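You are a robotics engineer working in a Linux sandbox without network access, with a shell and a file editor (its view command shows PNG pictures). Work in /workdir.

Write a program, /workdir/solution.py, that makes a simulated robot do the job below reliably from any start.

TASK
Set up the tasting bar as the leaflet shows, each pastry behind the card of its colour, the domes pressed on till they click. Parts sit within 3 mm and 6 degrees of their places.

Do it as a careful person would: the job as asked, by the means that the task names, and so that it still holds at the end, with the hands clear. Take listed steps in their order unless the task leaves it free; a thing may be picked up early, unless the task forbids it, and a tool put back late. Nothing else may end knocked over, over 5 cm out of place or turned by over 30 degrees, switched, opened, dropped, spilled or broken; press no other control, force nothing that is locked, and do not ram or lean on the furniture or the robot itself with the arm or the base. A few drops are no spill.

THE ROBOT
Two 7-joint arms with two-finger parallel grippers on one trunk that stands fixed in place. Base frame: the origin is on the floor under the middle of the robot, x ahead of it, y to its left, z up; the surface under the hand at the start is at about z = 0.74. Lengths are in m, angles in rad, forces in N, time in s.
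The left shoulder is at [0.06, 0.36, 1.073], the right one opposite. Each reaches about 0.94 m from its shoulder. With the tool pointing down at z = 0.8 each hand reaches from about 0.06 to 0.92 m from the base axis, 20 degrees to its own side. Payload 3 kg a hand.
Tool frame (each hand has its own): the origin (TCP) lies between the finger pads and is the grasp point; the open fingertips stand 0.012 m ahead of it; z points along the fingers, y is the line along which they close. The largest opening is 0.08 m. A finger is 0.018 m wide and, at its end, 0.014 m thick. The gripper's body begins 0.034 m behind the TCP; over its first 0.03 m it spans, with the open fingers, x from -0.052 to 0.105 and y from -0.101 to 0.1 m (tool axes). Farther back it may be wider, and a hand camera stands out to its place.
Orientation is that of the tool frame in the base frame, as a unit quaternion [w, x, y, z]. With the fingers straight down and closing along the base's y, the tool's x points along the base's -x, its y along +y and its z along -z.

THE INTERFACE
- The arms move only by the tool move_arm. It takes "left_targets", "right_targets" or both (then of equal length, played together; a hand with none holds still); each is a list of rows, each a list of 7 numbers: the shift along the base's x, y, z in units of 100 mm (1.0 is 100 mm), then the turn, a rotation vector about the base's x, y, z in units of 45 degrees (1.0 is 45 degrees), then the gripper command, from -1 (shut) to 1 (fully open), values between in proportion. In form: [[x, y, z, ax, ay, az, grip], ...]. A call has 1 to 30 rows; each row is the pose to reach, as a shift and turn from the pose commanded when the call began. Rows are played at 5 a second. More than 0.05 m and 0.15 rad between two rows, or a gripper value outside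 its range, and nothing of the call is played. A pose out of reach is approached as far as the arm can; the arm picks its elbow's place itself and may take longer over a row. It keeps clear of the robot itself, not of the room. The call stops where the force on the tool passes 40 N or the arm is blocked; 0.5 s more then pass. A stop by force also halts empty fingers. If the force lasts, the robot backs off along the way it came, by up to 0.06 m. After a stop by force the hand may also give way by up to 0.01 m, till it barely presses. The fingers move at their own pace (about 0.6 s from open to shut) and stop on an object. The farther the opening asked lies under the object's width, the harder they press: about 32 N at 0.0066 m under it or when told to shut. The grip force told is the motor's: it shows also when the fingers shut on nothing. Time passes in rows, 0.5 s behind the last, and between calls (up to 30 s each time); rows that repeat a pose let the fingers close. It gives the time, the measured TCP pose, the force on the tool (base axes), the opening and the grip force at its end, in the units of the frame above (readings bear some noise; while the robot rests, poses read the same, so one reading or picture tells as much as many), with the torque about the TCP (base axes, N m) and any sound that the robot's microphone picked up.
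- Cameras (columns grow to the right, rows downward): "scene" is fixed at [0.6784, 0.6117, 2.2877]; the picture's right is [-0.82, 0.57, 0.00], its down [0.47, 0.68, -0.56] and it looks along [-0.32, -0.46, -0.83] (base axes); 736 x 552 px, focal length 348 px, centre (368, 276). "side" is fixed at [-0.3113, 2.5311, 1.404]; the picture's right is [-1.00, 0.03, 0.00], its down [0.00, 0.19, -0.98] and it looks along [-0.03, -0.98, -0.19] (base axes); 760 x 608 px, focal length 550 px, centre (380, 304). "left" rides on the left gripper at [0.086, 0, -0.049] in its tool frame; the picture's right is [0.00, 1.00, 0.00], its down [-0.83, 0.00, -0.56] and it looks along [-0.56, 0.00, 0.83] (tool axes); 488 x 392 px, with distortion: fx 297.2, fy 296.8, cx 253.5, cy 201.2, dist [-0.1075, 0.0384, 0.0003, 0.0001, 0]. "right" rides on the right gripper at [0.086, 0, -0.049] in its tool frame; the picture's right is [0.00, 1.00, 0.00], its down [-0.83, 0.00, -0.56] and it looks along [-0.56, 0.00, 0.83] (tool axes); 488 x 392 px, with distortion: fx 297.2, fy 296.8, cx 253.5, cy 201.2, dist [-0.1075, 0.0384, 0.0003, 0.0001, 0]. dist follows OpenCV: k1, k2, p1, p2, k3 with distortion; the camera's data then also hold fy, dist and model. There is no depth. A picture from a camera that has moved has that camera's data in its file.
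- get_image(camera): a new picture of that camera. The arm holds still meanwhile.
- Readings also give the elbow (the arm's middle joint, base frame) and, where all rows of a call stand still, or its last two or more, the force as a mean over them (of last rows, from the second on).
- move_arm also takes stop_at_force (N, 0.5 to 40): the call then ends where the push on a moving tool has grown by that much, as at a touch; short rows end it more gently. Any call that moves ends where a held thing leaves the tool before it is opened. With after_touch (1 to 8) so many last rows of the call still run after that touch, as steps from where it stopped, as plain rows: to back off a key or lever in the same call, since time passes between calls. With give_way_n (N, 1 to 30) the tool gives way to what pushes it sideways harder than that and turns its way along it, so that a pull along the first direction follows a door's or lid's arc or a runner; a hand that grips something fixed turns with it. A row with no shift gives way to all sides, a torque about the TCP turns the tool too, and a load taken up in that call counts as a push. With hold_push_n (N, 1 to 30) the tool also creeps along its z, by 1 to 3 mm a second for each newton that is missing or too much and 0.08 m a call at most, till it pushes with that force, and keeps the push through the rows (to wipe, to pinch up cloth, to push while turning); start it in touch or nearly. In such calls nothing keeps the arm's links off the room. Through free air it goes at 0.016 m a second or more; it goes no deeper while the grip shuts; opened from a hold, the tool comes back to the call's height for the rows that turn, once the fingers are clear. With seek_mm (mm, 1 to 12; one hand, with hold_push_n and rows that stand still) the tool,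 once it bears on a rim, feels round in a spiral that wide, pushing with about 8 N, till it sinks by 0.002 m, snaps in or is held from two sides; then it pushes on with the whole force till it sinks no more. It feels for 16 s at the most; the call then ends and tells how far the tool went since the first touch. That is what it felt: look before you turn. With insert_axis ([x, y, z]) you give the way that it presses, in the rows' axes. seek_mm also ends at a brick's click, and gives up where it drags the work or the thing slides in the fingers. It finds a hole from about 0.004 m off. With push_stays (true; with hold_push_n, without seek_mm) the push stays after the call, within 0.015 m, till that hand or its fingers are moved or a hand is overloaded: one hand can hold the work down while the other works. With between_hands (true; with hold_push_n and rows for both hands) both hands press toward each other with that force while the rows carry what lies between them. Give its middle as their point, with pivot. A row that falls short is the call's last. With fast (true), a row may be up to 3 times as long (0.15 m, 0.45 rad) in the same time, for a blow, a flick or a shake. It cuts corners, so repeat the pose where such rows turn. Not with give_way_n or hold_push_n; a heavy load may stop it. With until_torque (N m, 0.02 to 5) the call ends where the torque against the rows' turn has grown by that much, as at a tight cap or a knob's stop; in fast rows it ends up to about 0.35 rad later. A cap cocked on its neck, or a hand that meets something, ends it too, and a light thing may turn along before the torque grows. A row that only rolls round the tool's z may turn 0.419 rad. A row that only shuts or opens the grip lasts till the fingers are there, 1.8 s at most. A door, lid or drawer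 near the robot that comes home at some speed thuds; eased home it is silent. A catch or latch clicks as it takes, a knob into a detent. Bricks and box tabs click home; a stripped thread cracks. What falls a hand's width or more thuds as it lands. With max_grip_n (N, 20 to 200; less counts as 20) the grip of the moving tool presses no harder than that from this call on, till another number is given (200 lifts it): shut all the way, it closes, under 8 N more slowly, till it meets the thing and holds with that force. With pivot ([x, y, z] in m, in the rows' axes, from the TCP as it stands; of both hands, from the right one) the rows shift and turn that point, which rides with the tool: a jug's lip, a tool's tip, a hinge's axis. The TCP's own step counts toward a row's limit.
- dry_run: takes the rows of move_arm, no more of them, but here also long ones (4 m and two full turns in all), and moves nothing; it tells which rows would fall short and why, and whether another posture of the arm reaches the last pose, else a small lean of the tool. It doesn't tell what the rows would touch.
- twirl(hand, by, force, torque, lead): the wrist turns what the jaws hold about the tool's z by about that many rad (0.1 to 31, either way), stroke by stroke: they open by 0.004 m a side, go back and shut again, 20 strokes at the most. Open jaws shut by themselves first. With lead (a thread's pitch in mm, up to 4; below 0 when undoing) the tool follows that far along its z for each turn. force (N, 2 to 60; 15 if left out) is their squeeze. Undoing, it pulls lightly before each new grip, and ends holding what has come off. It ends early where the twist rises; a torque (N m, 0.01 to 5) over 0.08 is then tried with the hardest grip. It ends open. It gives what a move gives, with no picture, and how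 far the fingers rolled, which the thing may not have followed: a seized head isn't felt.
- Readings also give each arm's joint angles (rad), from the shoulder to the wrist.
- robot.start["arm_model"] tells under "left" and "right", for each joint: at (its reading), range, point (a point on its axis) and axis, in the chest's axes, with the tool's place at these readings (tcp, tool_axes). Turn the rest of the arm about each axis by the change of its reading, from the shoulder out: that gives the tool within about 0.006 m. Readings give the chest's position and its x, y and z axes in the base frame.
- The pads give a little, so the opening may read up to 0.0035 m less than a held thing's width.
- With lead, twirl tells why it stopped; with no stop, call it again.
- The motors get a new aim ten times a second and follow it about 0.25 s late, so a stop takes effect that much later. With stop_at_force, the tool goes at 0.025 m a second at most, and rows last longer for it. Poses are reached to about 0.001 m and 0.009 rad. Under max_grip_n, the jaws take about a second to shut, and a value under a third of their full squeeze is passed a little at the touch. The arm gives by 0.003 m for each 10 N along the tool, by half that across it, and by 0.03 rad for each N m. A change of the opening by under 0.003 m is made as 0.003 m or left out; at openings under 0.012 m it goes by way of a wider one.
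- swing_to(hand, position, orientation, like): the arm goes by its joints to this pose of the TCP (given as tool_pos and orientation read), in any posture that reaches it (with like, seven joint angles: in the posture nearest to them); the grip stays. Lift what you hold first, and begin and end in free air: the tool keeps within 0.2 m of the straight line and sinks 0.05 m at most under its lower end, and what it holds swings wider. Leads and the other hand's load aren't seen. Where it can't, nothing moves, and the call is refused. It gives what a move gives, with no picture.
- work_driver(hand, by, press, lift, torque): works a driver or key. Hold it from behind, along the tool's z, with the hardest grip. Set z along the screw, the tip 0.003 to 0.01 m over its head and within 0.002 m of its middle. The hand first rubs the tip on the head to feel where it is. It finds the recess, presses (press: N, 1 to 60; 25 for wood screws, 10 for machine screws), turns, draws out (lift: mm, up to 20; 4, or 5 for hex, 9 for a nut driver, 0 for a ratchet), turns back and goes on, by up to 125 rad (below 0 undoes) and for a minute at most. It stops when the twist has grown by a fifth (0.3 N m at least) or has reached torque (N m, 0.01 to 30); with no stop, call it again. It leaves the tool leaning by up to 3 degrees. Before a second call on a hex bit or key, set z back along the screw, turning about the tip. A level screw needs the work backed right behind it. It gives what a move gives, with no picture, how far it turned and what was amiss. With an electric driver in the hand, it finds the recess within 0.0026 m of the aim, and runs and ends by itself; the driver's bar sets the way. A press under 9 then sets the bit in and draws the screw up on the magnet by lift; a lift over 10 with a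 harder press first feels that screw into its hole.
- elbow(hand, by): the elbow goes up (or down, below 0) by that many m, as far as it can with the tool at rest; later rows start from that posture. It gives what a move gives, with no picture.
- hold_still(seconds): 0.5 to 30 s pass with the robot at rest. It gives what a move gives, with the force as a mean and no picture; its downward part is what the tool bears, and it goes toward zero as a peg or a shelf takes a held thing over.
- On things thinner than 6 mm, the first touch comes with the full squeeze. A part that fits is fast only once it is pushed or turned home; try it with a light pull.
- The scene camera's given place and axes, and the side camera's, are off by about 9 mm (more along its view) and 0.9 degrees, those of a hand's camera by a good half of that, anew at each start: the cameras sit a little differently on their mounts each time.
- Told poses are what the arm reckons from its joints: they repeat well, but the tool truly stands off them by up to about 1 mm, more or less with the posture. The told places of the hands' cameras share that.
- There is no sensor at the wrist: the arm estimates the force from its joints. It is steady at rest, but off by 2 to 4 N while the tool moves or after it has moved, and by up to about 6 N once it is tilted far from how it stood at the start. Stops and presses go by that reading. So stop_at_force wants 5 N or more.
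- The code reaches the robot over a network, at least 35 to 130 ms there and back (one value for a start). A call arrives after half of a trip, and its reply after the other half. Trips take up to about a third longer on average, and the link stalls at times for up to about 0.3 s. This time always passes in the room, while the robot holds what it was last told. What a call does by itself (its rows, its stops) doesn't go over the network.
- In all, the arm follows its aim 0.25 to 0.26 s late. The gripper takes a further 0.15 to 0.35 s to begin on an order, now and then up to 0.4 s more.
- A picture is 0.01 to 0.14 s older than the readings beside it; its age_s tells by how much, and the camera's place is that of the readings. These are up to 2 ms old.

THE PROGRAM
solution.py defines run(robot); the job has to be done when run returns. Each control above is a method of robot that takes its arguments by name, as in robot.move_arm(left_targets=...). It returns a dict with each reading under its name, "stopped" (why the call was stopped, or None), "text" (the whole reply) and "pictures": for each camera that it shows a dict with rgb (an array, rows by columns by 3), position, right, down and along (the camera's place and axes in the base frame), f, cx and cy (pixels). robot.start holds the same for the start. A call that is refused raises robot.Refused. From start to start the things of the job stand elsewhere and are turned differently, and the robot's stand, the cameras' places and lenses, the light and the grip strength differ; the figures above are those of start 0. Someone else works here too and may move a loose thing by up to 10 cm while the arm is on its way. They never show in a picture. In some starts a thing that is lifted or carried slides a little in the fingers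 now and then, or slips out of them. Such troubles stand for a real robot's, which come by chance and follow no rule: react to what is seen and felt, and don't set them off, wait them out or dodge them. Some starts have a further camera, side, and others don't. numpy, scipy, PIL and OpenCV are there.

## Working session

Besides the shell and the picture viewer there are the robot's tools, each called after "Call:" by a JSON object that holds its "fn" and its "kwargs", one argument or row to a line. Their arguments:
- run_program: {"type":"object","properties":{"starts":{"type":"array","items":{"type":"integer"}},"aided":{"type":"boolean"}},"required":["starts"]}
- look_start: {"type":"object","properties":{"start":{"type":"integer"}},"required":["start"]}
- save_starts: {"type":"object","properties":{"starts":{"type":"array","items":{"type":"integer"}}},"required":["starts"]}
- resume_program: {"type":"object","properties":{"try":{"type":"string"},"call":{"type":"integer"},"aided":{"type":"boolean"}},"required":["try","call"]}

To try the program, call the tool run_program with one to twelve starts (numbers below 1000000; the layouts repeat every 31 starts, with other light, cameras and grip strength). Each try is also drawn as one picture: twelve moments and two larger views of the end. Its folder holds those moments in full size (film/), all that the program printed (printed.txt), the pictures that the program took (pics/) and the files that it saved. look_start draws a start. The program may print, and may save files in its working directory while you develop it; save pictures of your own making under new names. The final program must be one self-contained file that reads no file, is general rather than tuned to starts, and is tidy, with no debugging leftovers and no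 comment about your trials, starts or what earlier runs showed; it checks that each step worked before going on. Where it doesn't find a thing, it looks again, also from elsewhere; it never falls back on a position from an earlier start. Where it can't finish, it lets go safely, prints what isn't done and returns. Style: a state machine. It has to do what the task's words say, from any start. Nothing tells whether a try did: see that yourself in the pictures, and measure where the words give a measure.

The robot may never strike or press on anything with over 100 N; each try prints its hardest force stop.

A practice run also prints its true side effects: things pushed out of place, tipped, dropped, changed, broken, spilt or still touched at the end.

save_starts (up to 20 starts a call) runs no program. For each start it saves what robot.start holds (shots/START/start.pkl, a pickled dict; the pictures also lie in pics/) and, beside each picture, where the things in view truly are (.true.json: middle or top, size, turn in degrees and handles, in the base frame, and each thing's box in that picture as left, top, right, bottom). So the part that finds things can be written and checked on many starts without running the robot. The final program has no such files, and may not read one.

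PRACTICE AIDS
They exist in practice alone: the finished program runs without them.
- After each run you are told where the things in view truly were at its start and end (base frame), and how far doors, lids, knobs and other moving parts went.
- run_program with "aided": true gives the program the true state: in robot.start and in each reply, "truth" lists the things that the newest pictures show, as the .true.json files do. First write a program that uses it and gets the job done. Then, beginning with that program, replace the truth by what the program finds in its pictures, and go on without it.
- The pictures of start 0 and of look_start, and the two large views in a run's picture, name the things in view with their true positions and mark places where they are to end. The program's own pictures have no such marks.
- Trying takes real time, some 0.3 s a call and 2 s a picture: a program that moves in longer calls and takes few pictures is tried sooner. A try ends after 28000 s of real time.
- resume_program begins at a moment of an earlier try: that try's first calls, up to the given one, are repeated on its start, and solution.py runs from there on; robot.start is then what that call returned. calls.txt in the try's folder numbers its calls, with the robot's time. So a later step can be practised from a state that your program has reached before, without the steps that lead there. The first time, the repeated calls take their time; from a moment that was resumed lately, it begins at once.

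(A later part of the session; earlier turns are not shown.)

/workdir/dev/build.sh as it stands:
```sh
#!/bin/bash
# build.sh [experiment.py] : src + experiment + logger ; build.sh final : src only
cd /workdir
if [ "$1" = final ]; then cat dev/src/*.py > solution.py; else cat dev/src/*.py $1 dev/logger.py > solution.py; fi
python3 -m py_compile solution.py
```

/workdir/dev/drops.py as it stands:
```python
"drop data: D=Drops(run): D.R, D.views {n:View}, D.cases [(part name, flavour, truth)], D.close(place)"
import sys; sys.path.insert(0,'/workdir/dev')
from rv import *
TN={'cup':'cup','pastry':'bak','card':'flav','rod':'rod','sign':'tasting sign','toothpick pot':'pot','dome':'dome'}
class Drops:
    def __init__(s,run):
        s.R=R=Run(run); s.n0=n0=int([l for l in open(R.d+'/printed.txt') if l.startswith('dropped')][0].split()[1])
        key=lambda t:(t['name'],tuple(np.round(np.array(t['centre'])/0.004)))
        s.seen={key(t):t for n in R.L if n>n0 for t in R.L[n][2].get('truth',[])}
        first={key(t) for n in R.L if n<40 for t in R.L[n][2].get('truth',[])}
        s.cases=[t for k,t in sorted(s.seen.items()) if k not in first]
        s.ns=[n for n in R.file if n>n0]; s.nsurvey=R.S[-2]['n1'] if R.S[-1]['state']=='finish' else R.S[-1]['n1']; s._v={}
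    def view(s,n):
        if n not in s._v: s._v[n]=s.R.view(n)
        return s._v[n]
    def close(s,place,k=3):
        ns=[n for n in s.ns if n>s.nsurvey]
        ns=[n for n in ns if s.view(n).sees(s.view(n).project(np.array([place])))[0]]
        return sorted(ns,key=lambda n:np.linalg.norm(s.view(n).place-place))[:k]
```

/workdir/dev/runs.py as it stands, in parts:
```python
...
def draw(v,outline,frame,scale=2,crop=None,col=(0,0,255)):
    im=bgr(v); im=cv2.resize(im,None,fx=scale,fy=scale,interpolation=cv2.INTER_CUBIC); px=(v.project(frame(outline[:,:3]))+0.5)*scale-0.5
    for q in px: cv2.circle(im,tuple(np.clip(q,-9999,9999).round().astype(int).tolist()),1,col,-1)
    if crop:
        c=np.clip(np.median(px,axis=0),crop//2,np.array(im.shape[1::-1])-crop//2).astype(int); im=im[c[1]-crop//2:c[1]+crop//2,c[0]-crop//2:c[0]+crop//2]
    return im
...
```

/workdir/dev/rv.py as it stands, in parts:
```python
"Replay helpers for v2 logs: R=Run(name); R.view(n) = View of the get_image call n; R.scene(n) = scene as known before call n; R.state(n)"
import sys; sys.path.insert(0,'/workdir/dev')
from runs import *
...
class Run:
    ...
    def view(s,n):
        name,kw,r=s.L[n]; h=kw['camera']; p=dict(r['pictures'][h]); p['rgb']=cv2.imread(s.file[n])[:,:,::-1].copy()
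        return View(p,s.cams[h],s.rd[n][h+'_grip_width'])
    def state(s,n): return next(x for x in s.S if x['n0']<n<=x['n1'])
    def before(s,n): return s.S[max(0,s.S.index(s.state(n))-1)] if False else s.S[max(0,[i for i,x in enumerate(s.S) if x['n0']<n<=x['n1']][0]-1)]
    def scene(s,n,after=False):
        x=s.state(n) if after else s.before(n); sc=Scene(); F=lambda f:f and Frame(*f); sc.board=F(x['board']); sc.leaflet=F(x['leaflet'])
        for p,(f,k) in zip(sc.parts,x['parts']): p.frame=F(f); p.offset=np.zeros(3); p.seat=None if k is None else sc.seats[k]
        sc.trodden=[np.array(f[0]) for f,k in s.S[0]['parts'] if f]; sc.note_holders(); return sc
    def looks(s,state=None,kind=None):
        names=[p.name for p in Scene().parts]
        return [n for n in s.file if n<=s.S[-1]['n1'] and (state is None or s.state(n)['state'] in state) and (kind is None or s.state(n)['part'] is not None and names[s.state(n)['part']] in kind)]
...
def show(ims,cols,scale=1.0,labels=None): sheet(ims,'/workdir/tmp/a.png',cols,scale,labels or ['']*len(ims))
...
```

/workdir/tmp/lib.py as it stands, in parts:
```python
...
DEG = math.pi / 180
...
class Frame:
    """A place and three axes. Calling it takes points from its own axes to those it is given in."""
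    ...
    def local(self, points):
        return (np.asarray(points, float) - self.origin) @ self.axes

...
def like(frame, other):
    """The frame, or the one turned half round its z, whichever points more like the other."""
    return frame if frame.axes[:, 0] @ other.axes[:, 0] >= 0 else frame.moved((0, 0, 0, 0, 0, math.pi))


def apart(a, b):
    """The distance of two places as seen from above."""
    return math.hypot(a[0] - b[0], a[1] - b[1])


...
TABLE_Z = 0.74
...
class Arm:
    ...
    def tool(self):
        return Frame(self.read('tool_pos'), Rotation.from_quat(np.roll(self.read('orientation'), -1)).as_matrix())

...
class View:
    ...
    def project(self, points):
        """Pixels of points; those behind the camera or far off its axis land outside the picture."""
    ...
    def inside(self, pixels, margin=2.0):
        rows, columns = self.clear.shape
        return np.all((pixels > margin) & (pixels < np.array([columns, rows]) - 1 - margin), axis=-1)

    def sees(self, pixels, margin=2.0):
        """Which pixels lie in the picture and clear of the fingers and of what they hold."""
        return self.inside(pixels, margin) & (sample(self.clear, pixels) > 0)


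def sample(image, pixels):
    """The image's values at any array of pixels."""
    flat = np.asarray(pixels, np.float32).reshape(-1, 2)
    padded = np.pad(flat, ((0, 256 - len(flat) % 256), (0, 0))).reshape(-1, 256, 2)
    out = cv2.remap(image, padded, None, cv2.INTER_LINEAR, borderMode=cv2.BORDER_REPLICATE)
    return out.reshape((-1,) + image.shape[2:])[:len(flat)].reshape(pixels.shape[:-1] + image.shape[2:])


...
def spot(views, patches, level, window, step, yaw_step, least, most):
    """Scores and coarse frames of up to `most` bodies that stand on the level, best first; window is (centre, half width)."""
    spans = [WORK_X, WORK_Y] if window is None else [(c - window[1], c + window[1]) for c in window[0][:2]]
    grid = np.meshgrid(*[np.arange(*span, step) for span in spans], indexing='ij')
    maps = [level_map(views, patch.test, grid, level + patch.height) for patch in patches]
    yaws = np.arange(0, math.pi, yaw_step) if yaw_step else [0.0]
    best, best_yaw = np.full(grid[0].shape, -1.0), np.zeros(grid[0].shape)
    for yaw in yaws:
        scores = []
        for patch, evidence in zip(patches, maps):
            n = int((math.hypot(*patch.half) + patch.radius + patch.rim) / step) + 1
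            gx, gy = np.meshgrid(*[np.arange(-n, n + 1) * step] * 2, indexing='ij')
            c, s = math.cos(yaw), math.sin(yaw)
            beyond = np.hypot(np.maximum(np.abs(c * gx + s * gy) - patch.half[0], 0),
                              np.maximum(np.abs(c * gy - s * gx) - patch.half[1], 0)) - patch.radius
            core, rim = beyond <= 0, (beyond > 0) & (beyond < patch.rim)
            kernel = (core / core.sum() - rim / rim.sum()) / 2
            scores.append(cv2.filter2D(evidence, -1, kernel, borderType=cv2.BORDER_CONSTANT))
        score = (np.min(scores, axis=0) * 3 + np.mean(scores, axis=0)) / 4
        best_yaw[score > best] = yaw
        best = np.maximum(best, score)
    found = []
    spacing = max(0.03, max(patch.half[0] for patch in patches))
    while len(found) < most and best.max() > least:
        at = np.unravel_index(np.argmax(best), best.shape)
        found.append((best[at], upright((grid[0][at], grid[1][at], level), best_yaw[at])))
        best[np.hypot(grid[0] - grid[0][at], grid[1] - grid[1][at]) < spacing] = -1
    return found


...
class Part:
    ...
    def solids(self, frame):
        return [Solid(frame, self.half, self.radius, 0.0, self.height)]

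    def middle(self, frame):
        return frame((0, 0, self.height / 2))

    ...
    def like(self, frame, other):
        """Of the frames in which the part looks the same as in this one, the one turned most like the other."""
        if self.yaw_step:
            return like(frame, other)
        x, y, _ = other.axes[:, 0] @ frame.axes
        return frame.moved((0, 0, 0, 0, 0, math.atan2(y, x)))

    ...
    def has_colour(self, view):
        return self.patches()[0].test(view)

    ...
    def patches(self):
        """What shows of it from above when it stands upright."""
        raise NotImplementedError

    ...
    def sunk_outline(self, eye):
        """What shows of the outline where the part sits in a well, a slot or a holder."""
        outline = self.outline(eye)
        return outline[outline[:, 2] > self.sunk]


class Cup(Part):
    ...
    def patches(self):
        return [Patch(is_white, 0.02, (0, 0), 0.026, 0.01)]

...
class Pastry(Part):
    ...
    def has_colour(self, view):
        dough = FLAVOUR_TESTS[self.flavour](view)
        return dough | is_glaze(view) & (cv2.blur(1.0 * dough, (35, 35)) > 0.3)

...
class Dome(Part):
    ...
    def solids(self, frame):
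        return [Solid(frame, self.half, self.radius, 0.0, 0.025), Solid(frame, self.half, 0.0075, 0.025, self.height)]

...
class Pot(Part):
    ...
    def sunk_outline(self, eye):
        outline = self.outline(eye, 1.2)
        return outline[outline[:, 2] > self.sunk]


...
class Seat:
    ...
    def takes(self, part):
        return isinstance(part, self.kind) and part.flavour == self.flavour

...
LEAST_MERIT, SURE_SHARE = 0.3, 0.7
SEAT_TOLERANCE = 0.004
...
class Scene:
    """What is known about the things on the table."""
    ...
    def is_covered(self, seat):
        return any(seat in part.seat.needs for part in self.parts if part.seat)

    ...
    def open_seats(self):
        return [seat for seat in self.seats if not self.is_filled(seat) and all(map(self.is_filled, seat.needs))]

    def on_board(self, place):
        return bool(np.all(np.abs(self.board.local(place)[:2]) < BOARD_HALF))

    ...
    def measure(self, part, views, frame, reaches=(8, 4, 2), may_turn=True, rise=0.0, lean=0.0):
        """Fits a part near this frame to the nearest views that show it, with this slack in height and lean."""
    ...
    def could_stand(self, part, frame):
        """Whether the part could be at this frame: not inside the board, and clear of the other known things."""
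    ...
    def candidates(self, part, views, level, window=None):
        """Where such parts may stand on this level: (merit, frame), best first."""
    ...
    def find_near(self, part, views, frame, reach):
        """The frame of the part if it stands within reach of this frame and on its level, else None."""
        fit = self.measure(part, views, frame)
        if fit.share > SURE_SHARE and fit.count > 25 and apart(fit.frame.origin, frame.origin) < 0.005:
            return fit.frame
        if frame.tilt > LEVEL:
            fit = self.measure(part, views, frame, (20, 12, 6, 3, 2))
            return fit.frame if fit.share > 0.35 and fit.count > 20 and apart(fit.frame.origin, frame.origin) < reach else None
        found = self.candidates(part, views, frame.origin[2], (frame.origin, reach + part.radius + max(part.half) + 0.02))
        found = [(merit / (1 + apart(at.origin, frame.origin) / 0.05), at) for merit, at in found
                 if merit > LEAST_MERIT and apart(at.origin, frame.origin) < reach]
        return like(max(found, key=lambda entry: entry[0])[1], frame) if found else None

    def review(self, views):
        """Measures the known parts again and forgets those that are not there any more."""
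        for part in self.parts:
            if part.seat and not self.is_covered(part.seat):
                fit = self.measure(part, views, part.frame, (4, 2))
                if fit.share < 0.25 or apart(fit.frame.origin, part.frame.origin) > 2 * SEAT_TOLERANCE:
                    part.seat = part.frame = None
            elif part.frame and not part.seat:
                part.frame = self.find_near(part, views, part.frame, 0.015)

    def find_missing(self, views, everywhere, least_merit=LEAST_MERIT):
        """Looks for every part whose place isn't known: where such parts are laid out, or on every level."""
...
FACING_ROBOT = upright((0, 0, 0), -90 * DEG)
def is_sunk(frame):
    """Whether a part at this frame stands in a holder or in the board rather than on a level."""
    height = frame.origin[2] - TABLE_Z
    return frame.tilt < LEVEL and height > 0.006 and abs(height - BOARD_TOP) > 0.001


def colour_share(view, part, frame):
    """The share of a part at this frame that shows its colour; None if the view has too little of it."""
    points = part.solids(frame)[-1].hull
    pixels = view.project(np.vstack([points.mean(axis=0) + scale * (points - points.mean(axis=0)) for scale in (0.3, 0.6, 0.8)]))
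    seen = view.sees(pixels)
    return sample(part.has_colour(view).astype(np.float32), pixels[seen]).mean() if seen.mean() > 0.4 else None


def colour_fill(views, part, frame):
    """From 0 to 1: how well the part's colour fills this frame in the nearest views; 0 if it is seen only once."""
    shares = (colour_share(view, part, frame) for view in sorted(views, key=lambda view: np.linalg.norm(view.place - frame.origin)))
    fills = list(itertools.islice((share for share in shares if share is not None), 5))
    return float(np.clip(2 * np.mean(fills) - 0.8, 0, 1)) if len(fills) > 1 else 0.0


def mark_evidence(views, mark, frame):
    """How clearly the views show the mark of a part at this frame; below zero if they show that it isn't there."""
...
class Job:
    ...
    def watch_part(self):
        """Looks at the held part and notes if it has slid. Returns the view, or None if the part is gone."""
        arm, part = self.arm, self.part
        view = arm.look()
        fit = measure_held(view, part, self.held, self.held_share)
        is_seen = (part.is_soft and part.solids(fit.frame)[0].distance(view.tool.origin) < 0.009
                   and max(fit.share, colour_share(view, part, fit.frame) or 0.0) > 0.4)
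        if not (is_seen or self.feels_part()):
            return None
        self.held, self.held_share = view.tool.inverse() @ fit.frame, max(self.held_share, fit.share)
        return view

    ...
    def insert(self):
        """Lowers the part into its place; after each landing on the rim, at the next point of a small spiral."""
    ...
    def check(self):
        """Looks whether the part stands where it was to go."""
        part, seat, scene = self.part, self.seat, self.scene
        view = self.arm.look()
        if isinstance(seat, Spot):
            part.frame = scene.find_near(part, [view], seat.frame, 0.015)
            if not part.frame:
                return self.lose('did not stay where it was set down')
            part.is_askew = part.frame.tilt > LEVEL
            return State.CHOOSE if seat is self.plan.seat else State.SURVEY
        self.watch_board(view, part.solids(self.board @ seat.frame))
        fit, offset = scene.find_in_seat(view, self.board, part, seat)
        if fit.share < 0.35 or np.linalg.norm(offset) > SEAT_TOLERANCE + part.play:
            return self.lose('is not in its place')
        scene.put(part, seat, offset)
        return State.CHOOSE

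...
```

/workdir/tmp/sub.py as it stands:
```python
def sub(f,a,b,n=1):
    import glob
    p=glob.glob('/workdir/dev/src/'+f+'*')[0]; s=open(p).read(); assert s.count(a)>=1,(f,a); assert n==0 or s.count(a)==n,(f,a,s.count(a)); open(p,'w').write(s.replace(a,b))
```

View /workdir/tmp/a.png

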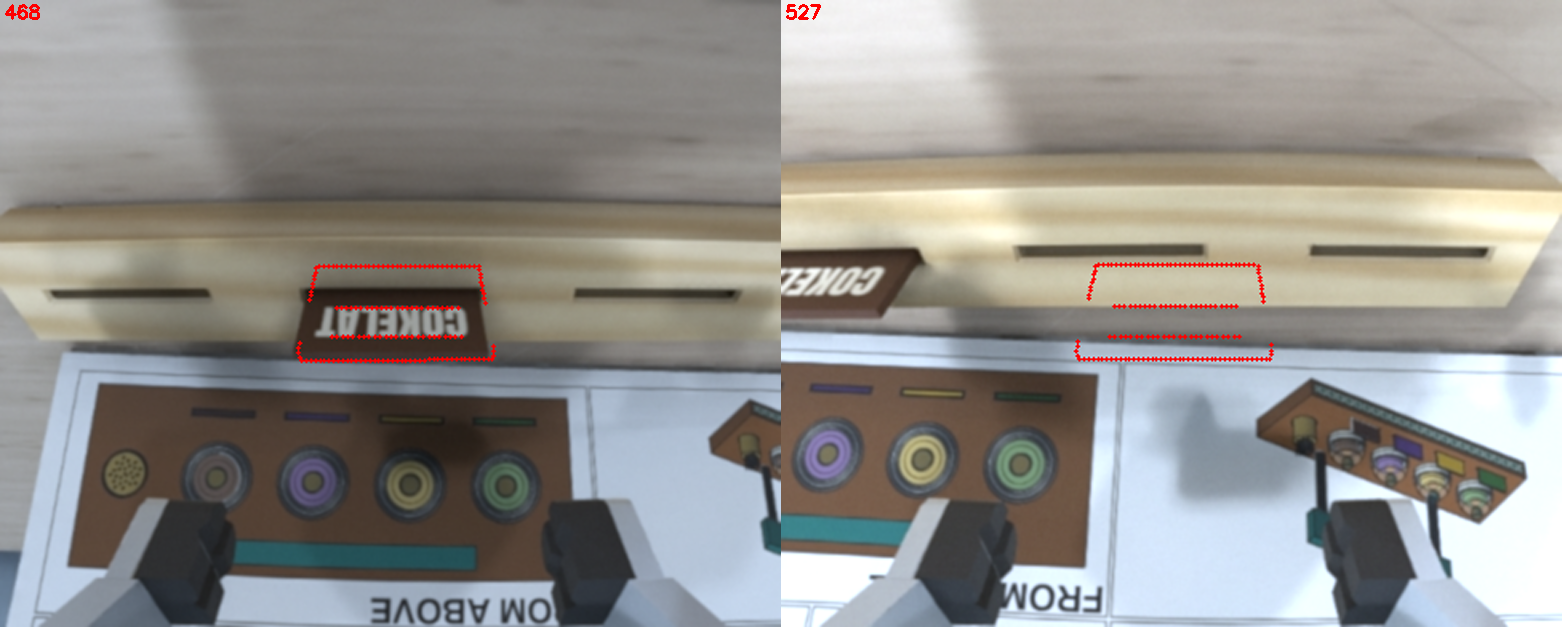

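```bash
cd /workdir; cat dev/rv.py | head -48; python3 - <<'E'
import sys; sys.path.insert(0,'/workdir/dev')
from rv import *
R=Run('048_start40')
for n in (75,140): print([np.round(p.frame.origin,3) for p in R.scene(n).parts if isinstance(p,Cup) and p.frame and not p.seat])
R=Run('048_start33')
sc=R.scene(468); p=sc.parts[-1]; v=R.view(468); true=p.frame
print(true.origin, colour_share(v,p,p.frame), [(round(m,2),np.round(f.origin,3)) for m,f in sc.candidates(p,[v],p.frame.origin[2],(p.frame.origin,.06))])
views=[R.view(n) for n in sorted(R.file) if 469<=n<523]; p.frame=None
for m,f in sc.candidates(p,views,TABLE_Z+p.stands_at):
    print(round(m,2),np.round(f.origin,3),round(f.yaw/DEG),'mark',round(mark_evidence(views,p.mark,f),2),'fill',round(colour_fill(views,p,f),2),'share',round(sc.measure(p,views,f).share,2))
print([(round(m,2),np.round(f.origin,3)) for m,f in spot(views,p.patches(),TABLE_Z+p.stands_at,None,.002,p.yaw_step,.15,12)])
print(R.scene(526).parts[-1].frame.origin)
E
```

```text
"Replay helpers for v2 logs: R=Run(name); R.view(n) = View of the get_image call n; R.scene(n) = scene as known before call n; R.state(n)"
import sys; sys.path.insert(0,'/workdir/dev')
from runs import *
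G=lib(); globals().update(G)
class Run:
    def __init__(s,run):
        s.run=run; s.d=f'/workdir/runs/{run}'; s.L={}; s.rd={}; s.file={}; rd=None; keep(s.d)
        fs=iter(sorted([f for f in glob.glob(s.d+'/pix/*.png') if not os.path.basename(f).startswith('000')],key=lambda f:int(os.path.basename(f).split('_')[0])))
        for n,name,kw,r in log(run,False):
            if 'left_tool_pos' in r: rd=r
            s.L[n]=(name,kw,r); s.rd[n]=rd
            if name=='get_image': s.file[n]=next(fs,None)
        s.S=[]
        with open(s.d+'/scenes.pkl','rb') as f:
            while True:
                try: s.S.append(pickle.load(f))
                except EOFError: break
        if os.path.exists(s.d+'/parent.pkl'):
            P=pickle.load(open(s.d+'/parent.pkl','rb')); s.S=[dict(P['first'],n0=-2,n1=-1),dict(P['x'],n0=-1,n1=0)]+s.S
            s.L[0][2].setdefault('arm_model',P['arm_model']); s.L[0][2].setdefault('chest position',P['chest'])
        s.cams={}
        for h,c in s.S[-1]['cams'].items():
            cam=Camera.__new__(Camera); cam.seat=Frame(*c[0]); cam.correction=c[1]; cam.table_tint=c[2]; s.cams[h]=cam
    def view(s,n):
        name,kw,r=s.L[n]; h=kw['camera']; p=dict(r['pictures'][h]); p['rgb']=cv2.imread(s.file[n])[:,:,::-1].copy()
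        return View(p,s.cams[h],s.rd[n][h+'_grip_width'])
    def state(s,n): return next(x for x in s.S if x['n0']<n<=x['n1'])
    def before(s,n): return s.S[max(0,s.S.index(s.state(n))-1)] if False else s.S[max(0,[i for i,x in enumerate(s.S) if x['n0']<n<=x['n1']][0]-1)]
    def scene(s,n,after=False):
        x=s.state(n) if after else s.before(n); sc=Scene(); F=lambda f:f and Frame(*f); sc.board=F(x['board']); sc.leaflet=F(x['leaflet'])
        for p,(f,k) in zip(sc.parts,x['parts']): p.frame=F(f); p.offset=np.zeros(3); p.seat=None if k is None else sc.seats[k]
        sc.trodden=[np.array(f[0]) for f,k in s.S[0]['parts'] if f]; sc.note_holders(); return sc
    def looks(s,state=None,kind=None):
        names=[p.name for p in Scene().parts]
        return [n for n in s.file if n<=s.S[-1]['n1'] and (state is None or s.state(n)['state'] in state) and (kind is None or s.state(n)['part'] is not None and names[s.state(n)['part']] in kind)]
    def truth(s,n,name): return [t for t in s.L[n][2].get('truth',[]) if name in t['name']]
def show(ims,cols,scale=1.0,labels=None): sheet(ims,'/workdir/tmp/a.png',cols,scale,labels or ['']*len(ims))
class FakeArm(Arm):
    pose=None
def fake_arms(R):
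    class Rb: start=R.L[0][2]
    link=Link(Rb); arms=[FakeArm(link,'left'),FakeArm(link,'right')]
    for a in arms: a.pose=a.park
    return arms
def tell(pl): return pl and '%s cost %.0f grip(%.0f,%.0f) pick %s place %s tilt %.0f'%(pl.arm.name,pl.cost,pl.hold.grip.yaw/DEG,pl.hold.grip.shift*1e3,np.round(np.r_[pl.pick[:3],pl.pick[3:]/DEG],2),np.round(np.r_[pl.place[:3],pl.place[3:]/DEG],2),pl.seat.frame.tilt/DEG)
def why(sc,arms,part):
    "per hold: best hand gap / finger gap / ease at the pick"
    for h in holds(part,part.rests_near(part.frame)):
[array([0.665, 0.205, 0.74 ]), array([0.537, 0.261, 0.74 ]), array([0.922, 0.235, 0.74 ])]
[array([0.635, 0.153, 0.74 ]), array([0.537, 0.26 , 0.74 ]), array([0.921, 0.233, 0.74 ])]
[ 0.78907772 -0.30439691  0.7505    ] 0.29166666 [(0.43, array([ 0.814, -0.294,  0.75 ])), (0.43, array([ 0.813, -0.326,  0.75 ])), (0.37, array([ 0.812, -0.357,  0.75 ])), (0.34, array([ 0.815, -0.264,  0.75 ])), (0.26, array([ 0.772, -0.31 ,  0.75 ])), (0.09, array([ 0.773, -0.278,  0.75 ])), (0.07, array([ 0.773, -0.34 ,  0.75 ]))]
0.32 [ 0.802 -0.208  0.75 ] -89 mark 0.45 fill 0.0 share 0.44
0.11 [0.483 0.765 0.75 ] 0 mark -0.3 fill 0.0 share 0.45
[(np.float64(0.71), array([0.476, 0.764, 0.75 ])), (np.float64(0.7), array([ 0.836, -0.366,  0.75 ])), (np.float64(0.66), array([ 0.84 , -0.266,  0.75 ])), (np.float64(0.65), array([ 0.878, -0.242,  0.75 ])), (np.float64(0.63), array([ 0.838, -0.3  ,  0.75 ])), (np.float64(0.63), array([ 0.838, -0.33 ,  0.75 ])), (np.float64(0.61), array([ 0.854, -0.414,  0.75 ])), (np.float64(0.58), array([ 0.806, -0.21 ,  0.75 ])), (np.float64(0.58), array([ 0.806, -0.24 ,  0.75 ])), (np.float64(0.55), array([ 0.892, -0.42 ,  0.75 ])), (np.float64(0.55), array([ 0.79 , -0.306,  0.75 ])), (np.float64(0.51), array([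 0.806, -0.376,  0.75 ]))]
[ 0.80255865 -0.20837615  0.7505    ]
```

```bash
cd /workdir; grep -n "^def spot(" -A32 dev/src/*.py | cut -d- -f3- | cut -c1-170; cat > tmp/e.py <<'E'
from sub import sub
sub('30','''        found = []
        for score, frame in spot(views, part.patches(), level, window, 0.002, part.yaw_step, 0.15, 8):
            if self.could_stand(part, frame) and (window or self.on_board(frame.origin) == (level > TABLE_Z + 0.012)):
                fit = self.measure(part, views, frame)
                if fit.count > 12:
                    trust = 1.0 if window else self.trust(part, views, frame)
                    found.append((fit.share * math.sqrt(score) * trust, like(fit.frame, FACING_ROBOT)))
''','''        spotted = [(score, frame) for score, frame in spot(views, part.patches(), level, window, 0.002, part.yaw_step, 0.15, 24)
                   if self.could_stand(part, frame) and (window or self.on_board(frame.origin) == (level > TABLE_Z + 0.012))]
        found = []
        for score, frame in spotted[:8]:
            fit = self.measure(part, views, frame)
            if fit.count > 12:
                trust = 1.0 if window else self.trust(part, views, frame)
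                found.append((fit.share * math.sqrt(score) * trust, like(fit.frame, FACING_ROBOT)))
''')
sub('30','''        if fit.share > SURE_SHARE and fit.count > 25 and apart(fit.frame.origin, frame.origin) < 0.005:
            return fit.frame
''','''        is_there = fit.count > 25 and apart(fit.frame.origin, frame.origin) < 0.005
        if is_there and fit.share > SURE_SHARE:
            return fit.frame
''')
sub('30','''        found = [(merit / (1 + apart(at.origin, frame.origin) / 0.05), at) for merit, at in found
''','''        found = [(merit / (1 + apart(at.origin, frame.origin) / 0.05), at) for merit, at in found + [(is_there * fit.share ** 2, fit.frame)]
''')
E
(cd tmp; python3 e.py); ls dev/t_*.py; head -20 dev/t_case.py | cut -c1-200
```

```text
dev/src/15_edges.py:137:def spot(views, patches, level, window, step, yaw_step, least, most):
    """Scores and coarse frames of up to `most` bodies that stand on the level, best first; window is (centre, half width)."""
    spans = [WORK_X, WORK_Y] if window is None else [(c - window[1], c + window[1]) for c in window[0][:2]]
    grid = np.meshgrid(*[np.arange(*span, step) for span in spans], indexing='ij')
    maps = [level_map(views, patch.test, grid, level + patch.height) for patch in patches]
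    yaws = np.arange(0, math.pi, yaw_step) if yaw_step else [0.0]
    best, best_yaw = np.full(grid[0].shape, -1.0), np.zeros(grid[0].shape)
    for yaw in yaws:
        scores = []
        for patch, evidence in zip(patches, maps):
            n = int((math.hypot(*patch.half) + patch.radius + patch.rim) / step) + 1
            gx, gy = np.meshgrid(*[np.arange(-n, n + 1) * step] * 2, indexing='ij')
            c, s = math.cos(yaw), math.sin(yaw)
            beyond = np.hypot(np.maximum(np.abs(c * gx + s * gy) - patch.half[0], 0),
                              np.maximum(np.abs(c * gy - s * gx) - patch.half[1], 0)) - patch.radius
            core, rim = beyond <= 0, (beyond > 0) & (beyond < patch.rim)
            kernel = (core / core.sum() - rim / rim.sum()) / 2
            scores.append(cv2.filter2D(evidence, -1, kernel, borderType=cv2.BORDER_CONSTANT))
        score = (np.min(scores, axis=0) * 3 + np.mean(scores, axis=0)) / 4
        best_yaw[score > best] = yaw
        best = np.maximum(best, score)
    found = []
    spacing = max(0.03, max(patch.half[0] for patch in patches))
    while len(found) < most and best.max() > least:
        at = np.unravel_index(np.argmax(best), best.shape)
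        found.append((best[at], upright((grid[0][at], grid[1][at], level), best_yaw[at])))
        best[np.hypot(grid[0] - grid[0][at], grid[1] - grid[1][at]) < spacing] = -1
    return found
dev/t_cal.py
dev/t_card.py
dev/t_case.py
dev/t_dome.py
dev/t_fallen.py
dev/t_find.py
dev/t_first.py
dev/t_held.py
dev/t_lying.py
dev/t_miss.py
dev/t_pad.py
dev/t_plan.py
dev/t_shape.py
"t_case.py [filter]: logged drop cases: finder and planner"
import sys,time; sys.path.insert(0,'/workdir/dev')
from drops import *
CASES=[('036_start7',5,'dome'),('036_start7',60,'dome'),('037_start10',5,'brown pastry'),('037_start10',70,'brown pastry'),('038_start46',5,'cup'),('038_start46',70,'cup'),
]
def case(run,n,name):
    R=Run(run); x=R.state(n); views=[R.view(m) for m in R.file if x['n0']<m<=x['n1']]; sc=R.scene(n); first=R.scene(R.S[0]['n1'],True); sc.holders=first.holders
    part=next(p for p in sc.parts if str(p)==name and not p.frame); b=R.before(n); rd=R.rd[x['n0']]
    T=[t for m in R.L if m>x['n0'] and m<x['n1']+150 for t in R.truth(m,TN[part.name]) if (part.flavour or '') in t['name'] and not any(q.frame and str(q)==name and np.linalg.norm(q.middle(q.frame)-t[
    return R,sc,part,views,(T[0] if T else None)
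if __name__=='__main__':
  for i,(run,n,name) in enumerate(CASES):
    if not any(a==str(i) or a in name or a=='all' for a in sys.argv[1:]): continue
    R,sc,part,views,t=case(run,n,name); t0=time.time(); notes=[]
    sc.parts=[p for p in sc.parts if p.frame or p is part]; nf=sc.note_found; sc.find_missing(views,True); part.frame or (sc.find_missing(views,True,.15),print("(weak)",end="")); f=part.frame
    line='%d %s %s truth %s: '%(i,run[1:3]+'_'+run[9:],name,t and (t['centre'],t['tilt']))
    line+='t%.0f err%s'%(f.tilt/DEG,t and np.round((part.middle(f)-t['centre'])*1e3).astype(int).tolist()) if f else 'NOT FOUND'
    line+=' %.0fs'%(time.time()-t0)
    if f and not part.seat:
        arms=fake_arms(R); seat=next(s for s in sc.open_seats() if s.takes(part))
```

```bash
cd /workdir; cat dev/t_miss.py | cut -c1-260; cat dev/t_first.py | cut -c1-260; ls -d runs/04* | tr '\n' ' '; df -h /workdir | tail -1
```

```text
"t_miss.py RUN..: misses per insertion by kind, and where the good try lay from the first (tool x, y in mm)"
import sys; sys.path.insert(0,'/workdir/dev')
from drops import *
P=Scene().parts; out={}
for run in sys.argv[1:]:
    R=Run(run); cur=[]
    for i,x in enumerate(R.S):
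        if x['state']=='carry': cur=[]
        if x['state']=='insert' and x['seat'] is not None:
            n=max(m for m in range(x['n0']+1,x['n1']+1) if 'stop_at_force' in R.L[m][1]); h='left' if 'left_targets' in R.L[n][1] else 'right'
            n=x['n0']+1; cur.append(np.array(R.rd[n][h+'_tool_pos']))
            if x['next'] in('RELEASE','PRESS','PUT_BACK'):
                d=upright((0,0,0),x['goal'][3]).local(cur[-1]-cur[0])*1e3
                out.setdefault(P[x['part']].name,[]).append((len(cur)-1,-d[0],d[1],x['goal'][4]/DEG))
for k,l in out.items(): print(k,len(l),'first try %d'%sum(e[0]==0 for e in l),*['%d(%.1f,%.1f p%.0f)'%e for e in l if e[0]])
"first survey again, against the logged frames; also the weakest true and the strongest false merit"
import sys,time; sys.path.insert(0,'/workdir/dev')
from drops import *
for run in sys.argv[1:]:
    R=Run(run); n1=R.S[0]['n1']
    try: views=[R.view(n) for n in R.file if n<=n1]
    except Exception as e: print(run,'no pics'); continue
    old=R.scene(n1,True); sc=Scene(); sc.board,sc.leaflet=old.board,old.leaflet; o=[]
    c0=Scene.candidates
    def c1(self,part,*a):
        f=c0(self,part,*a); ok=[any(str(q)==str(part) and q.frame and apart(q.frame.origin,x.origin)<.005 for q in old.parts) for m,x in f]
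        t=min([m for (m,x),k in zip(f,ok) if k] or [0]); w=max([m for (m,x),k in zip(f,ok) if not k] or [0])
        if t<.55 or w>.25: o.append('%s %.2f/%.2f'%(str(part)[:8],t,w))
        return f
    Scene.candidates=c1; sc.find_missing(views,False); Scene.candidates=c0
    print(run,[str(p) for p in sc.parts if not p.frame or not any(str(q)==str(p) and q.frame and apart(q.frame.origin,p.frame.origin)<.003 for q in old.parts)],'; '.join(o),flush=True)
runs/040_start10 runs/041_start7 runs/042_start32 runs/042_start34 runs/042_start36 runs/042_start53 runs/042_start54 runs/042_start59 runs/043_start0 runs/044_start0 runs/044_start31 runs/044_start62 runs/045_start0 runs/045_start124 runs/045_start155 runs/046_start10 runs/047_start10 runs/048_start33 runs/048_start35 runs/048_start37 runs/048_start40 runs/048_start56 runs/048_start57 /dev/vda        252G  2.9G   79G   4% /
```

```bash
cd /workdir; cat > dev/t_refind.py <<'E'
"t_refind.py name RUN..: forget that part in each later survey and find it again (everywhere)"
import sys,time; sys.path.insert(0,'/workdir/dev')
from drops import *
for run in sys.argv[2:]:
    R=Run(run); o=[]
    for x in R.S[1:]:
        if x['state']!='survey': continue
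        sc=R.scene(x['n1'],True); ps=[p for p in sc.parts if str(p)==sys.argv[1] and p.frame and not (p.seat and sc.is_covered(p.seat))]
        if not ps: continue
        p=ps[0]; f,seat=p.frame,p.seat; p.frame=p.seat=None; sc.parts=[q for q in sc.parts if q.frame or q is p]; sc.holders=R.scene(R.S[0]['n1'],True).holders
        views=[R.view(n) for n in R.file if x['n0']<n<=x['n1']]; sc.mistaken=[(p,p.middle(f))]; t=time.time()
        sc.find_missing(views,True)
        o.append('%d:%s%s'%(x['n1'],'none' if not p.frame else '%.0fmm t%.0f'%(np.linalg.norm(p.frame.origin-f.origin)*1e3,p.frame.tilt/DEG),'' if p.seat is seat else '!seat'))
    print(run,*o,flush=True)
E
(timeout 560 python3 dev/t_refind.py "brown card" 048_start33 048_start35 048_start37 048_start40 048_start56 048_start57 > tmp/o1.txt 2>&1 &) ; timeout 560 python3 dev/t_first.py 048_start33 048_start35 048_start37 048_start40 048_start56 048_start57 042_start32 042_start34 042_start36 042_start53 042_start54 042_start59; sleep 100; cat tmp/o1.txt
```

```text
048_start33 [] toothpic 0.54/0.15; rod 0.66/0.36; green ca 0.88/0.31; yellow c 0.63/0.39; purple c 0.85/0.28
048_start35 [] sign 0.54/0.21; cup 0.54/0.12; green ca 0.89/0.30; yellow c 0.62/0.29; purple c 0.89/0.28; brown ca 0.72/0.33
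048_start37 [] sign 0.75/0.42; cup 0.53/0.07; yellow p 0.54/0.00; purple c 0.91/0.33; brown ca 0.76/0.28
048_start40 [] sign 0.49/0.20; cup 0.50/0.06; purple c 0.87/0.27; brown ca 0.80/0.40
048_start56 [] cup 0.53/0.07; rod 0.66/0.28; purple c 0.87/0.30; brown ca 0.78/0.42
048_start57 [] sign 0.85/0.29; cup 0.47/0.11; green pa 0.50/0.00; yellow p 0.44/0.00; green ca 0.89/0.27; yellow c 0.71/0.27
042_start32 [] sign 0.69/0.31; cup 0.50/0.11; green pa 0.39/0.00; yellow p 0.54/0.00; purple p 0.49/0.00; green ca 0.89/0.32; yellow c 0.59/0.26; brown ca 0.74/0.50
042_start34 [] toothpic 0.51/0.14; cup 0.39/0.07; green ca 0.89/0.28; yellow c 0.67/0.29; purple c 0.90/0.27
042_start36 [] toothpic 0.55/0.12; cup 0.48/0.11; green pa 0.55/0.00; yellow p 0.50/0.00; purple p 0.44/0.00; green ca 0.84/0.29; yellow c 0.65/0.34
042_start53 [] sign 0.54/0.19; cup 0.53/0.20; green pa 0.46/0.00; yellow p 0.44/0.00; purple p 0.45/0.00; brown pa 0.49/0.00; rod 0.46/0.23
042_start54 [] cup 0.31/0.10; green ca 0.91/0.32; yellow c 0.55/0.26; purple c 0.89/0.25
042_start59 [] sign 0.54/0.21; green pa 0.47/0.00; yellow p 0.44/0.00; purple p 0.34/0.00; green ca 0.89/0.35; purple c 0.88/0.27
048_start33 523:98mm t0 582:0mm t0 752:236mm t0!seat
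048_start35 374:0mm t0 745:42mm t165!seat
048_start37 277:0mm t0 700:284mm t0!seat
```

```bash
cd /workdir; cat tmp/o1.txt | tail -3; cat > tmp/seatsh.py <<'E'
import sys,time; sys.path.insert(0,'/workdir/dev')
from drops import *
D={}
for run in sys.argv[1:]:
    R=Run(run)
    for x in R.S[1:]:
        if x['state']!='survey': continue
        sc=R.scene(x['n1'],True); views=[R.view(n) for n in R.file if x['n0']<n<=x['n1']]
        for seat in sc.seats:
            p=next((p for p in sc.parts if p.seat is seat),None)
            if p and not sc.is_covered(seat): k=1
            elif seat in sc.open_seats(): k=0; p=next(p for p in sc.parts if seat.takes(p) and not p.seat)
            else: continue
            f=sc.board@seat.frame; fit=sc.measure(p,views,f,(4,2))
            D.setdefault((str(p),k),[]).append('%.0f/%.0f/%.0f'%(fit.share*100,colour_fill(views,p,fit.frame)*10,mark_evidence(views,p.mark,fit.frame)*10))
for k in sorted(D): print(k,len(D[k]),*sorted(D[k],key=lambda s:int(s.split('/')[0])*(1 if k[1] else -1))[:7])
E
python3 tmp/seatsh.py 048_start33 048_start35 048_start37 048_start40 048_start56 048_start57 042_start32 042_start34 042_start36 042_start53 042_start54 042_start59
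```

```text
048_start33 523:98mm t0 582:0mm t0 752:236mm t0!seat
048_start35 374:0mm t0 745:42mm t165!seat
048_start37 277:0mm t0 700:284mm t0!seat
('brown card', 0) 12 73/0/2 72/0/2 60/0/1 53/0/5 49/0/4 48/0/6 46/0/4
('brown card', 1) 13 34/10/5 35/7/5 36/10/-0 43/10/2 43/6/4 48/10/0 48/7/3
('brown pastry', 0) 2 17/0/-3 17/0/-3
('brown pastry', 1) 3 42/9/6 83/10/6 92/10/6
('cup', 0) 3 25/0/0 24/0/0 24/0/0
('cup', 1) 7 93/10/0 97/10/0 98/10/0 98/10/0 99/10/0 99/10/0 99/10/0
('dome', 0) 21 92/10/0 29/0/0 28/0/0 27/0/0 27/0/0 25/0/0 23/0/0
('dome', 1) 69 57/10/0 58/10/0 64/10/0 66/10/0 67/10/0 68/7/0 77/7/0
('green card', 0) 10 60/0/4 48/0/4 47/0/4 46/0/4 44/0/4 42/0/4 42/0/4
('green card', 1) 15 76/7/6 83/4/4 84/5/4 85/5/4 87/6/5 87/8/4 88/7/5
('green pastry', 0) 2 0/0/-3 0/0/-3
('green pastry', 1) 7 62/0/-3 64/9/5 65/9/4 65/9/5 99/9/6 100/9/6 100/9/6
('purple card', 0) 10 57/0/6 54/0/5 47/0/6 45/0/5 42/0/6 39/0/5 34/0/3
('purple card', 1) 15 53/10/3 68/8/2 72/9/4 73/8/5 75/7/5 86/8/4 87/6/4
('purple pastry', 0) 3 11/0/-3 8/0/-3 8/0/-3
('purple pastry', 1) 3 47/9/3 57/9/3 97/9/6
('rod', 0) 26 28/0/0 22/0/0 22/0/0 22/0/0 21/0/0 21/0/0 21/0/0
('sign', 1) 12 55/10/6 68/10/6 70/10/6 70/10/5 75/10/6 75/10/6 76/10/6
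('toothpick pot', 0) 13 11/0/-3 9/0/-3 8/0/-3 8/0/-3 7/0/-3 7/0/-3 6/0/-3
('toothpick pot', 1) 12 66/10/2 80/10/-0 82/10/-0 85/10/-1 86/10/-2 87/9/1 87/10/-1
('yellow card', 0) 11 48/0/6 38/0/6 37/0/6 36/0/6 33/0/6 32/0/5 31/0/4
('yellow card', 1) 14 53/6/4 60/9/5 62/6/5 63/4/3 64/7/5 65/3/5 68/5/5
('yellow pastry', 1) 8 60/10/6 60/10/6 61/10/6 89/10/6 91/10/6 93/10/6 93/10/6
```

```bash
cd /workdir; cat > tmp/e.py <<'E'
from sub import sub
sub('30','''    points = part.solids(frame)[-1].hull
    pixels''','''    points = part.solids(frame)[-1].hull
    if is_sunk(frame):
        points = np.maximum(points, (-math.inf, -math.inf, frame.origin[2] + part.sunk))
    pixels''')
E
(cd tmp; python3 e.py); cat > tmp/seatsh2.py <<'E'
import sys,time; sys.path.insert(0,'/workdir/dev')
from drops import *
D={}
def mean_share(views,part,frame):
    s=[colour_share(v,part,frame) for v in sorted(views,key=lambda v:np.linalg.norm(v.place-frame.origin))[:9]]; s=[x for x in s if x is not None][:5]
    return np.mean(s) if s else -1
for run in sys.argv[1:]:
    R=Run(run)
    for x in R.S:
        if x['state']=='check' and x['seat'] is not None and 12<=x['seat']<16 or x['state']=='survey':
            sc=R.scene(x['n1'],True); views=[R.view(n) for n in R.file if x['n0']<n<=x['n1']]
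            for i,seat in enumerate(sc.seats):
                if seat.kind is not Card: continue
                p=next(p for p in sc.parts if seat.takes(p))
                if x['state']=='check' and p.seat and i!=x['seat']: continue
                fit=sc.measure(p,views,sc.board@seat.frame)
                D.setdefault((x['state'],str(p),int(bool(p.seat))),[]).append((mean_share(views,p,fit.frame),fit.share))
                if x['state']=='survey' and p.frame and not p.seat: D.setdefault(('rack',str(p),1),[]).append((mean_share(views,p,p.frame),0))
for k in sorted(D): print(*k,len(D[k]),*['%.0f/%.0f'%(a*100,b*100) for a,b in sorted(D[k],reverse=not k[2])[:7]])
E
python3 tmp/seatsh2.py 048_start33 048_start35 048_start37 048_start40 048_start56 048_start57 042_start32 042_start34 042_start36 042_start53 042_start54 042_start59
```

```text
check brown card 0 16 0/31 0/29 0/27 0/25 -100/0 -100/0 -100/0
check brown card 1 12 75/91 76/93 100/42 100/49 100/52 100/54 100/59
check green card 0 11 0/28 -100/0 -100/0 -100/0 -100/0 -100/0 -100/0
check green card 1 12 100/69 100/70 100/71 100/71 100/73 100/73 100/73
check purple card 0 22 0/34 0/30 0/30 0/29 0/28 0/28 0/27
check purple card 1 12 100/57 100/58 100/58 100/62 100/63 100/88 100/96
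check yellow card 0 23 0/49 0/34 0/32 0/31 0/29 0/29 0/28
check yellow card 1 12 100/51 100/65 100/72 100/74 100/76 100/78 100/78
rack brown card 1 24 0/0 0/0 0/0 0/0 0/0 0/0 0/0
rack green card 1 22 59/0 63/0 69/0 71/0 72/0 72/0 77/0
rack purple card 1 22 69/0 71/0 72/0 78/0 78/0 80/0 80/0
rack yellow card 1 23 94/0 95/0 96/0 97/0 97/0 97/0 98/0
survey brown card 0 24 47/50 39/47 29/48 21/31 21/24 20/44 20/29
survey brown card 1 13 70/35 70/43 77/40 77/47 89/42 89/46 94/49
survey green card 0 22 0/59 0/52 0/50 0/49 0/48 0/48 0/47
survey green card 1 15 65/94 72/85 77/84 78/99 79/93 80/84 80/97
survey purple card 0 22 0/59 0/57 0/55 0/50 0/49 0/48 0/46
survey purple card 1 15 81/89 81/100 84/89 84/87 86/88 86/89 86/75
survey yellow card 0 23 0/51 0/51 0/48 0/47 0/46 0/44 0/43
survey yellow card 1 14 64/79 64/86 65/69 66/66 67/46 72/88 74/67
```

```bash
cd /workdir; cat > tmp/q.py <<'E'
import sys; sys.path.insert(0,'/workdir/dev')
from drops import *
R=Run('048_start33')
sc=R.scene(468); p=sc.parts[-1]; true=p.frame; sc.holders=R.scene(R.S[0]['n1'],True).holders
views=[R.view(n) for n in sorted(R.file) if 469<=n<523]; p.frame=None
for m,f in sc.candidates(p,views,TABLE_Z+p.stands_at)+[(0,true)]:
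    print(round(m,2),np.round(f.origin,3),round(f.yaw/DEG),'mark',round(mark_evidence(views,p.mark,f),2),'fill',round(colour_fill(views,p,f),2),'share',round(sc.measure(p,views,f).share,2),sc.trust(p,views,f),sc.could_stand(p,f))
print([(round(float(m),2),np.round(f.origin[:2],3).tolist(),round(f.yaw/DEG)) for m,f in spot(views,p.patches(),TABLE_Z+p.stands_at,None,.002,p.yaw_step,.15,24) if sc.could_stand(p,f)])
near=sorted((v for v in views if v.inside(v.project(true.origin[None])).any()),key=lambda v:np.linalg.norm(v.place-true.origin))[:4]
show([draw(v,p.sunk_outline(true.local(v.place)),true,1) for v in near],4,1.0)
E
python3 tmp/q.py
```

```text
0.67 [ 0.789 -0.305  0.75 ] -89 mark 0.34 fill 0.0 share 0.9 1.0 True
0.45 [ 0.803 -0.209  0.75 ] -89 mark 0.45 fill 0.0 share 0.4 1.0 True
0.43 [ 0.802 -0.243  0.75 ] -91 mark 0.46 fill 0.0 share 0.41 1.0 True
0.22 [ 0.803 -0.269  0.75 ] -89 mark 0.36 fill 0.0 share 0.34 1.0 True
0.19 [ 0.809 -0.177  0.75 ] -89 mark -0.08 fill 0.0 share 0.26 0.9152511348085834 True
0.14 [ 0.804 -0.37   0.75 ] -89 mark 0.18 fill 0.0 share 0.19 1.0 True
0.11 [0.483 0.765 0.75 ] 0 mark -0.3 fill 0.0 share 0.45 0.3298368856296634 True
0.1 [0.46  0.765 0.75 ] 0 mark -0.31 fill 0.0 share 0.44 0.3437170051332261 True
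0 [ 0.789 -0.304  0.75 ] -89 mark 0.3 fill 0.0 share 0.9 1.0 True
[(0.71, [0.476, 0.764], 0), (0.58, [0.806, -0.21], 90), (0.58, [0.806, -0.24], 90), (0.55, [0.79, -0.306], 90), (0.51, [0.806, -0.376], 90), (0.51, [0.446, 0.764], 0), (0.49, [0.806, -0.18], 90), (0.49, [0.804, -0.27], 90), (0.45, [0.764, -0.358], 90), (0.42, [0.382, 0.76], 20), (0.41, [0.802, -0.15], 100), (0.39, [0.916, -0.006], 170)]
```

View /workdir/tmp/a.png

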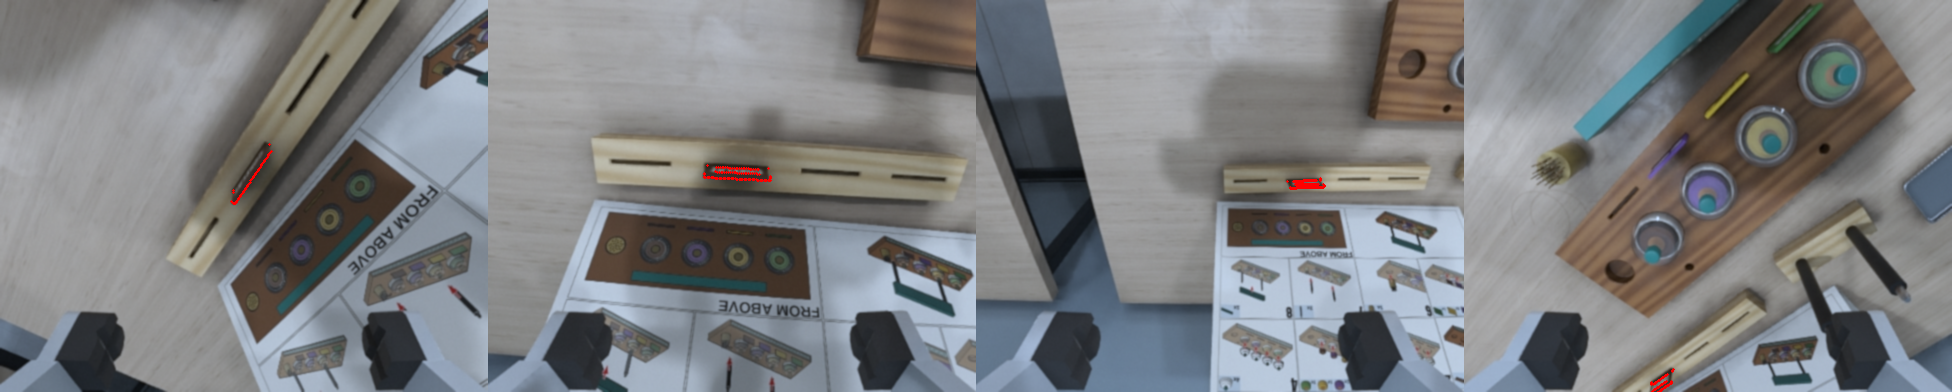

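```bash
cd /workdir; cat > tmp/e.py <<'E'
from sub import sub
sub('30','''def colour_share(view, part, frame):
    """The share of a part at this frame that shows its colour; None if the view has too little of it."""
    points = part.solids(frame)[-1].hull
    if is_sunk(frame):
        points = np.maximum(points, (-math.inf, -math.inf, frame.origin[2] + part.sunk))
    pixels = view.project(np.vstack([points.mean(axis=0) + scale * (points - points.mean(axis=0)) for scale in (0.3, 0.6, 0.8)]))
    seen = view.sees(pixels)
    return sample(part.has_colour(view).astype(np.float32), pixels[seen]).mean() if seen.mean() > 0.4 else None


def colour_fill(views, part, frame):
    """From 0 to 1: how well the part's colour fills this frame in the nearest views; 0 if it is seen only once."""
    shares = (colour_share(view, part, frame) for view in sorted(views, key=lambda view: np.linalg.norm(view.place - frame.origin)))
    fills = list(itertools.islice((share for share in shares if share is not None), 5))
    return float(np.clip(2 * np.mean(fills) - 0.8, 0, 1)) if len(fills) > 1 else 0.0
''','''def colour_shares(views, part, frame):
    """The share of a part at this frame that shows its colour, in each of the nearest views that have enough of it."""
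    hull = part.solids(frame)[-1].hull
    if is_sunk(frame):
        hull = np.maximum(hull, (-math.inf, -math.inf, frame.origin[2] + part.sunk))
    points, shares = np.vstack([hull.mean(axis=0) + scale * (hull - hull.mean(axis=0)) for scale in (0.3, 0.6, 0.8)]), []
    for view in sorted(views, key=lambda view: np.linalg.norm(view.place - frame.origin)):
        pixels = view.project(points)
        seen = view.sees(pixels)
        if seen.mean() > 0.4 and len(shares) < 5:
            shares.append(sample(part.has_colour(view).astype(np.float32), pixels[seen]).mean())
    return shares


def colour_fill(views, part, frame):
    """From 0 to 1: how well the part's colour fills this frame; 0 if it is seen only once."""
    shares = colour_shares(views, part, frame)
    return float(np.clip(2 * np.mean(shares) - 0.8, 0, 1)) if len(shares) > 1 else 0.0


def seat_evidence(views, part, fit):
    """From 0 to 1: how surely a part is in its seat. A card's outline also fits the empty slot, so its colour counts too."""
    return math.sqrt(fit.share * np.mean(colour_shares(views, part, fit.frame) or [0.0])) if isinstance(part, Card) else fit.share
''')
sub('30','if fit.share < 0.25 or apart(fit.frame.origin, part.frame.origin) > 2 * SEAT_TOLERANCE:','if seat_evidence(views, part, fit) < 0.25 or apart(fit.frame.origin, part.frame.origin) > 2 * SEAT_TOLERANCE:')
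sub('50','if fit.share < 0.35 or np.linalg.norm(offset) > SEAT_TOLERANCE + part.play:','if seat_evidence([view], part, fit) < 0.35 or np.linalg.norm(offset) > SEAT_TOLERANCE + part.play:')
sub('50','max(fit.share, colour_share(view, part, fit.frame) or 0.0) > 0.4','max([fit.share] + colour_shares([view], part, fit.frame)) > 0.4')
E
(cd tmp; python3 e.py); grep -n "colour_share(" -r dev/src dev/*.py | head
```

```text
(no output)
```

```bash
cd /workdir; cat > tmp/q.py <<'E'
import sys; sys.path.insert(0,'/workdir/dev')
from drops import *
D={}
for run in '048_start33 048_start35 048_start37 048_start40 048_start56 048_start57'.split():
    R=Run(run)
    for n in R.looks(['aim'],['pastry']):
        v=R.view(n); p=Scene().parts[R.state(n)['part']]; f=v.tool@Frame(*R.before(n)['held'])
        D.setdefault(str(p),[]).append(round(float(max(colour_shares([v],p,f) or [-1])),2))
for k in D: print(k,sorted(D[k]))
E
python3 tmp/q.py; dev/build.sh dev/none.py; python3 dev/smoke.py 048_start56 | tail -2; cp -r dev/src dev/src_v8
```

```text
green pastry [0.81, 0.81, 0.83, 0.83, 0.84, 0.84, 0.86, 0.86, 0.9, 0.92, 0.92, 0.93]
purple pastry [0.79, 0.8, 0.81, 0.82, 0.88, 0.9, 0.92, 0.93, 0.93, 0.95, 0.95, 0.95]
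yellow pastry [0.82, 0.84, 0.85, 0.86, 0.87, 0.89, 0.93, 0.93, 0.93, 0.94, 0.94, 0.95]
brown pastry [0.62, 0.65, 0.72, 0.73, 0.75, 0.79, 0.82, 0.82, 0.85, 0.87, 0.91, 0.92]
returned after 681
aim approach carry centre check choose finish grasp insert press release survey
```

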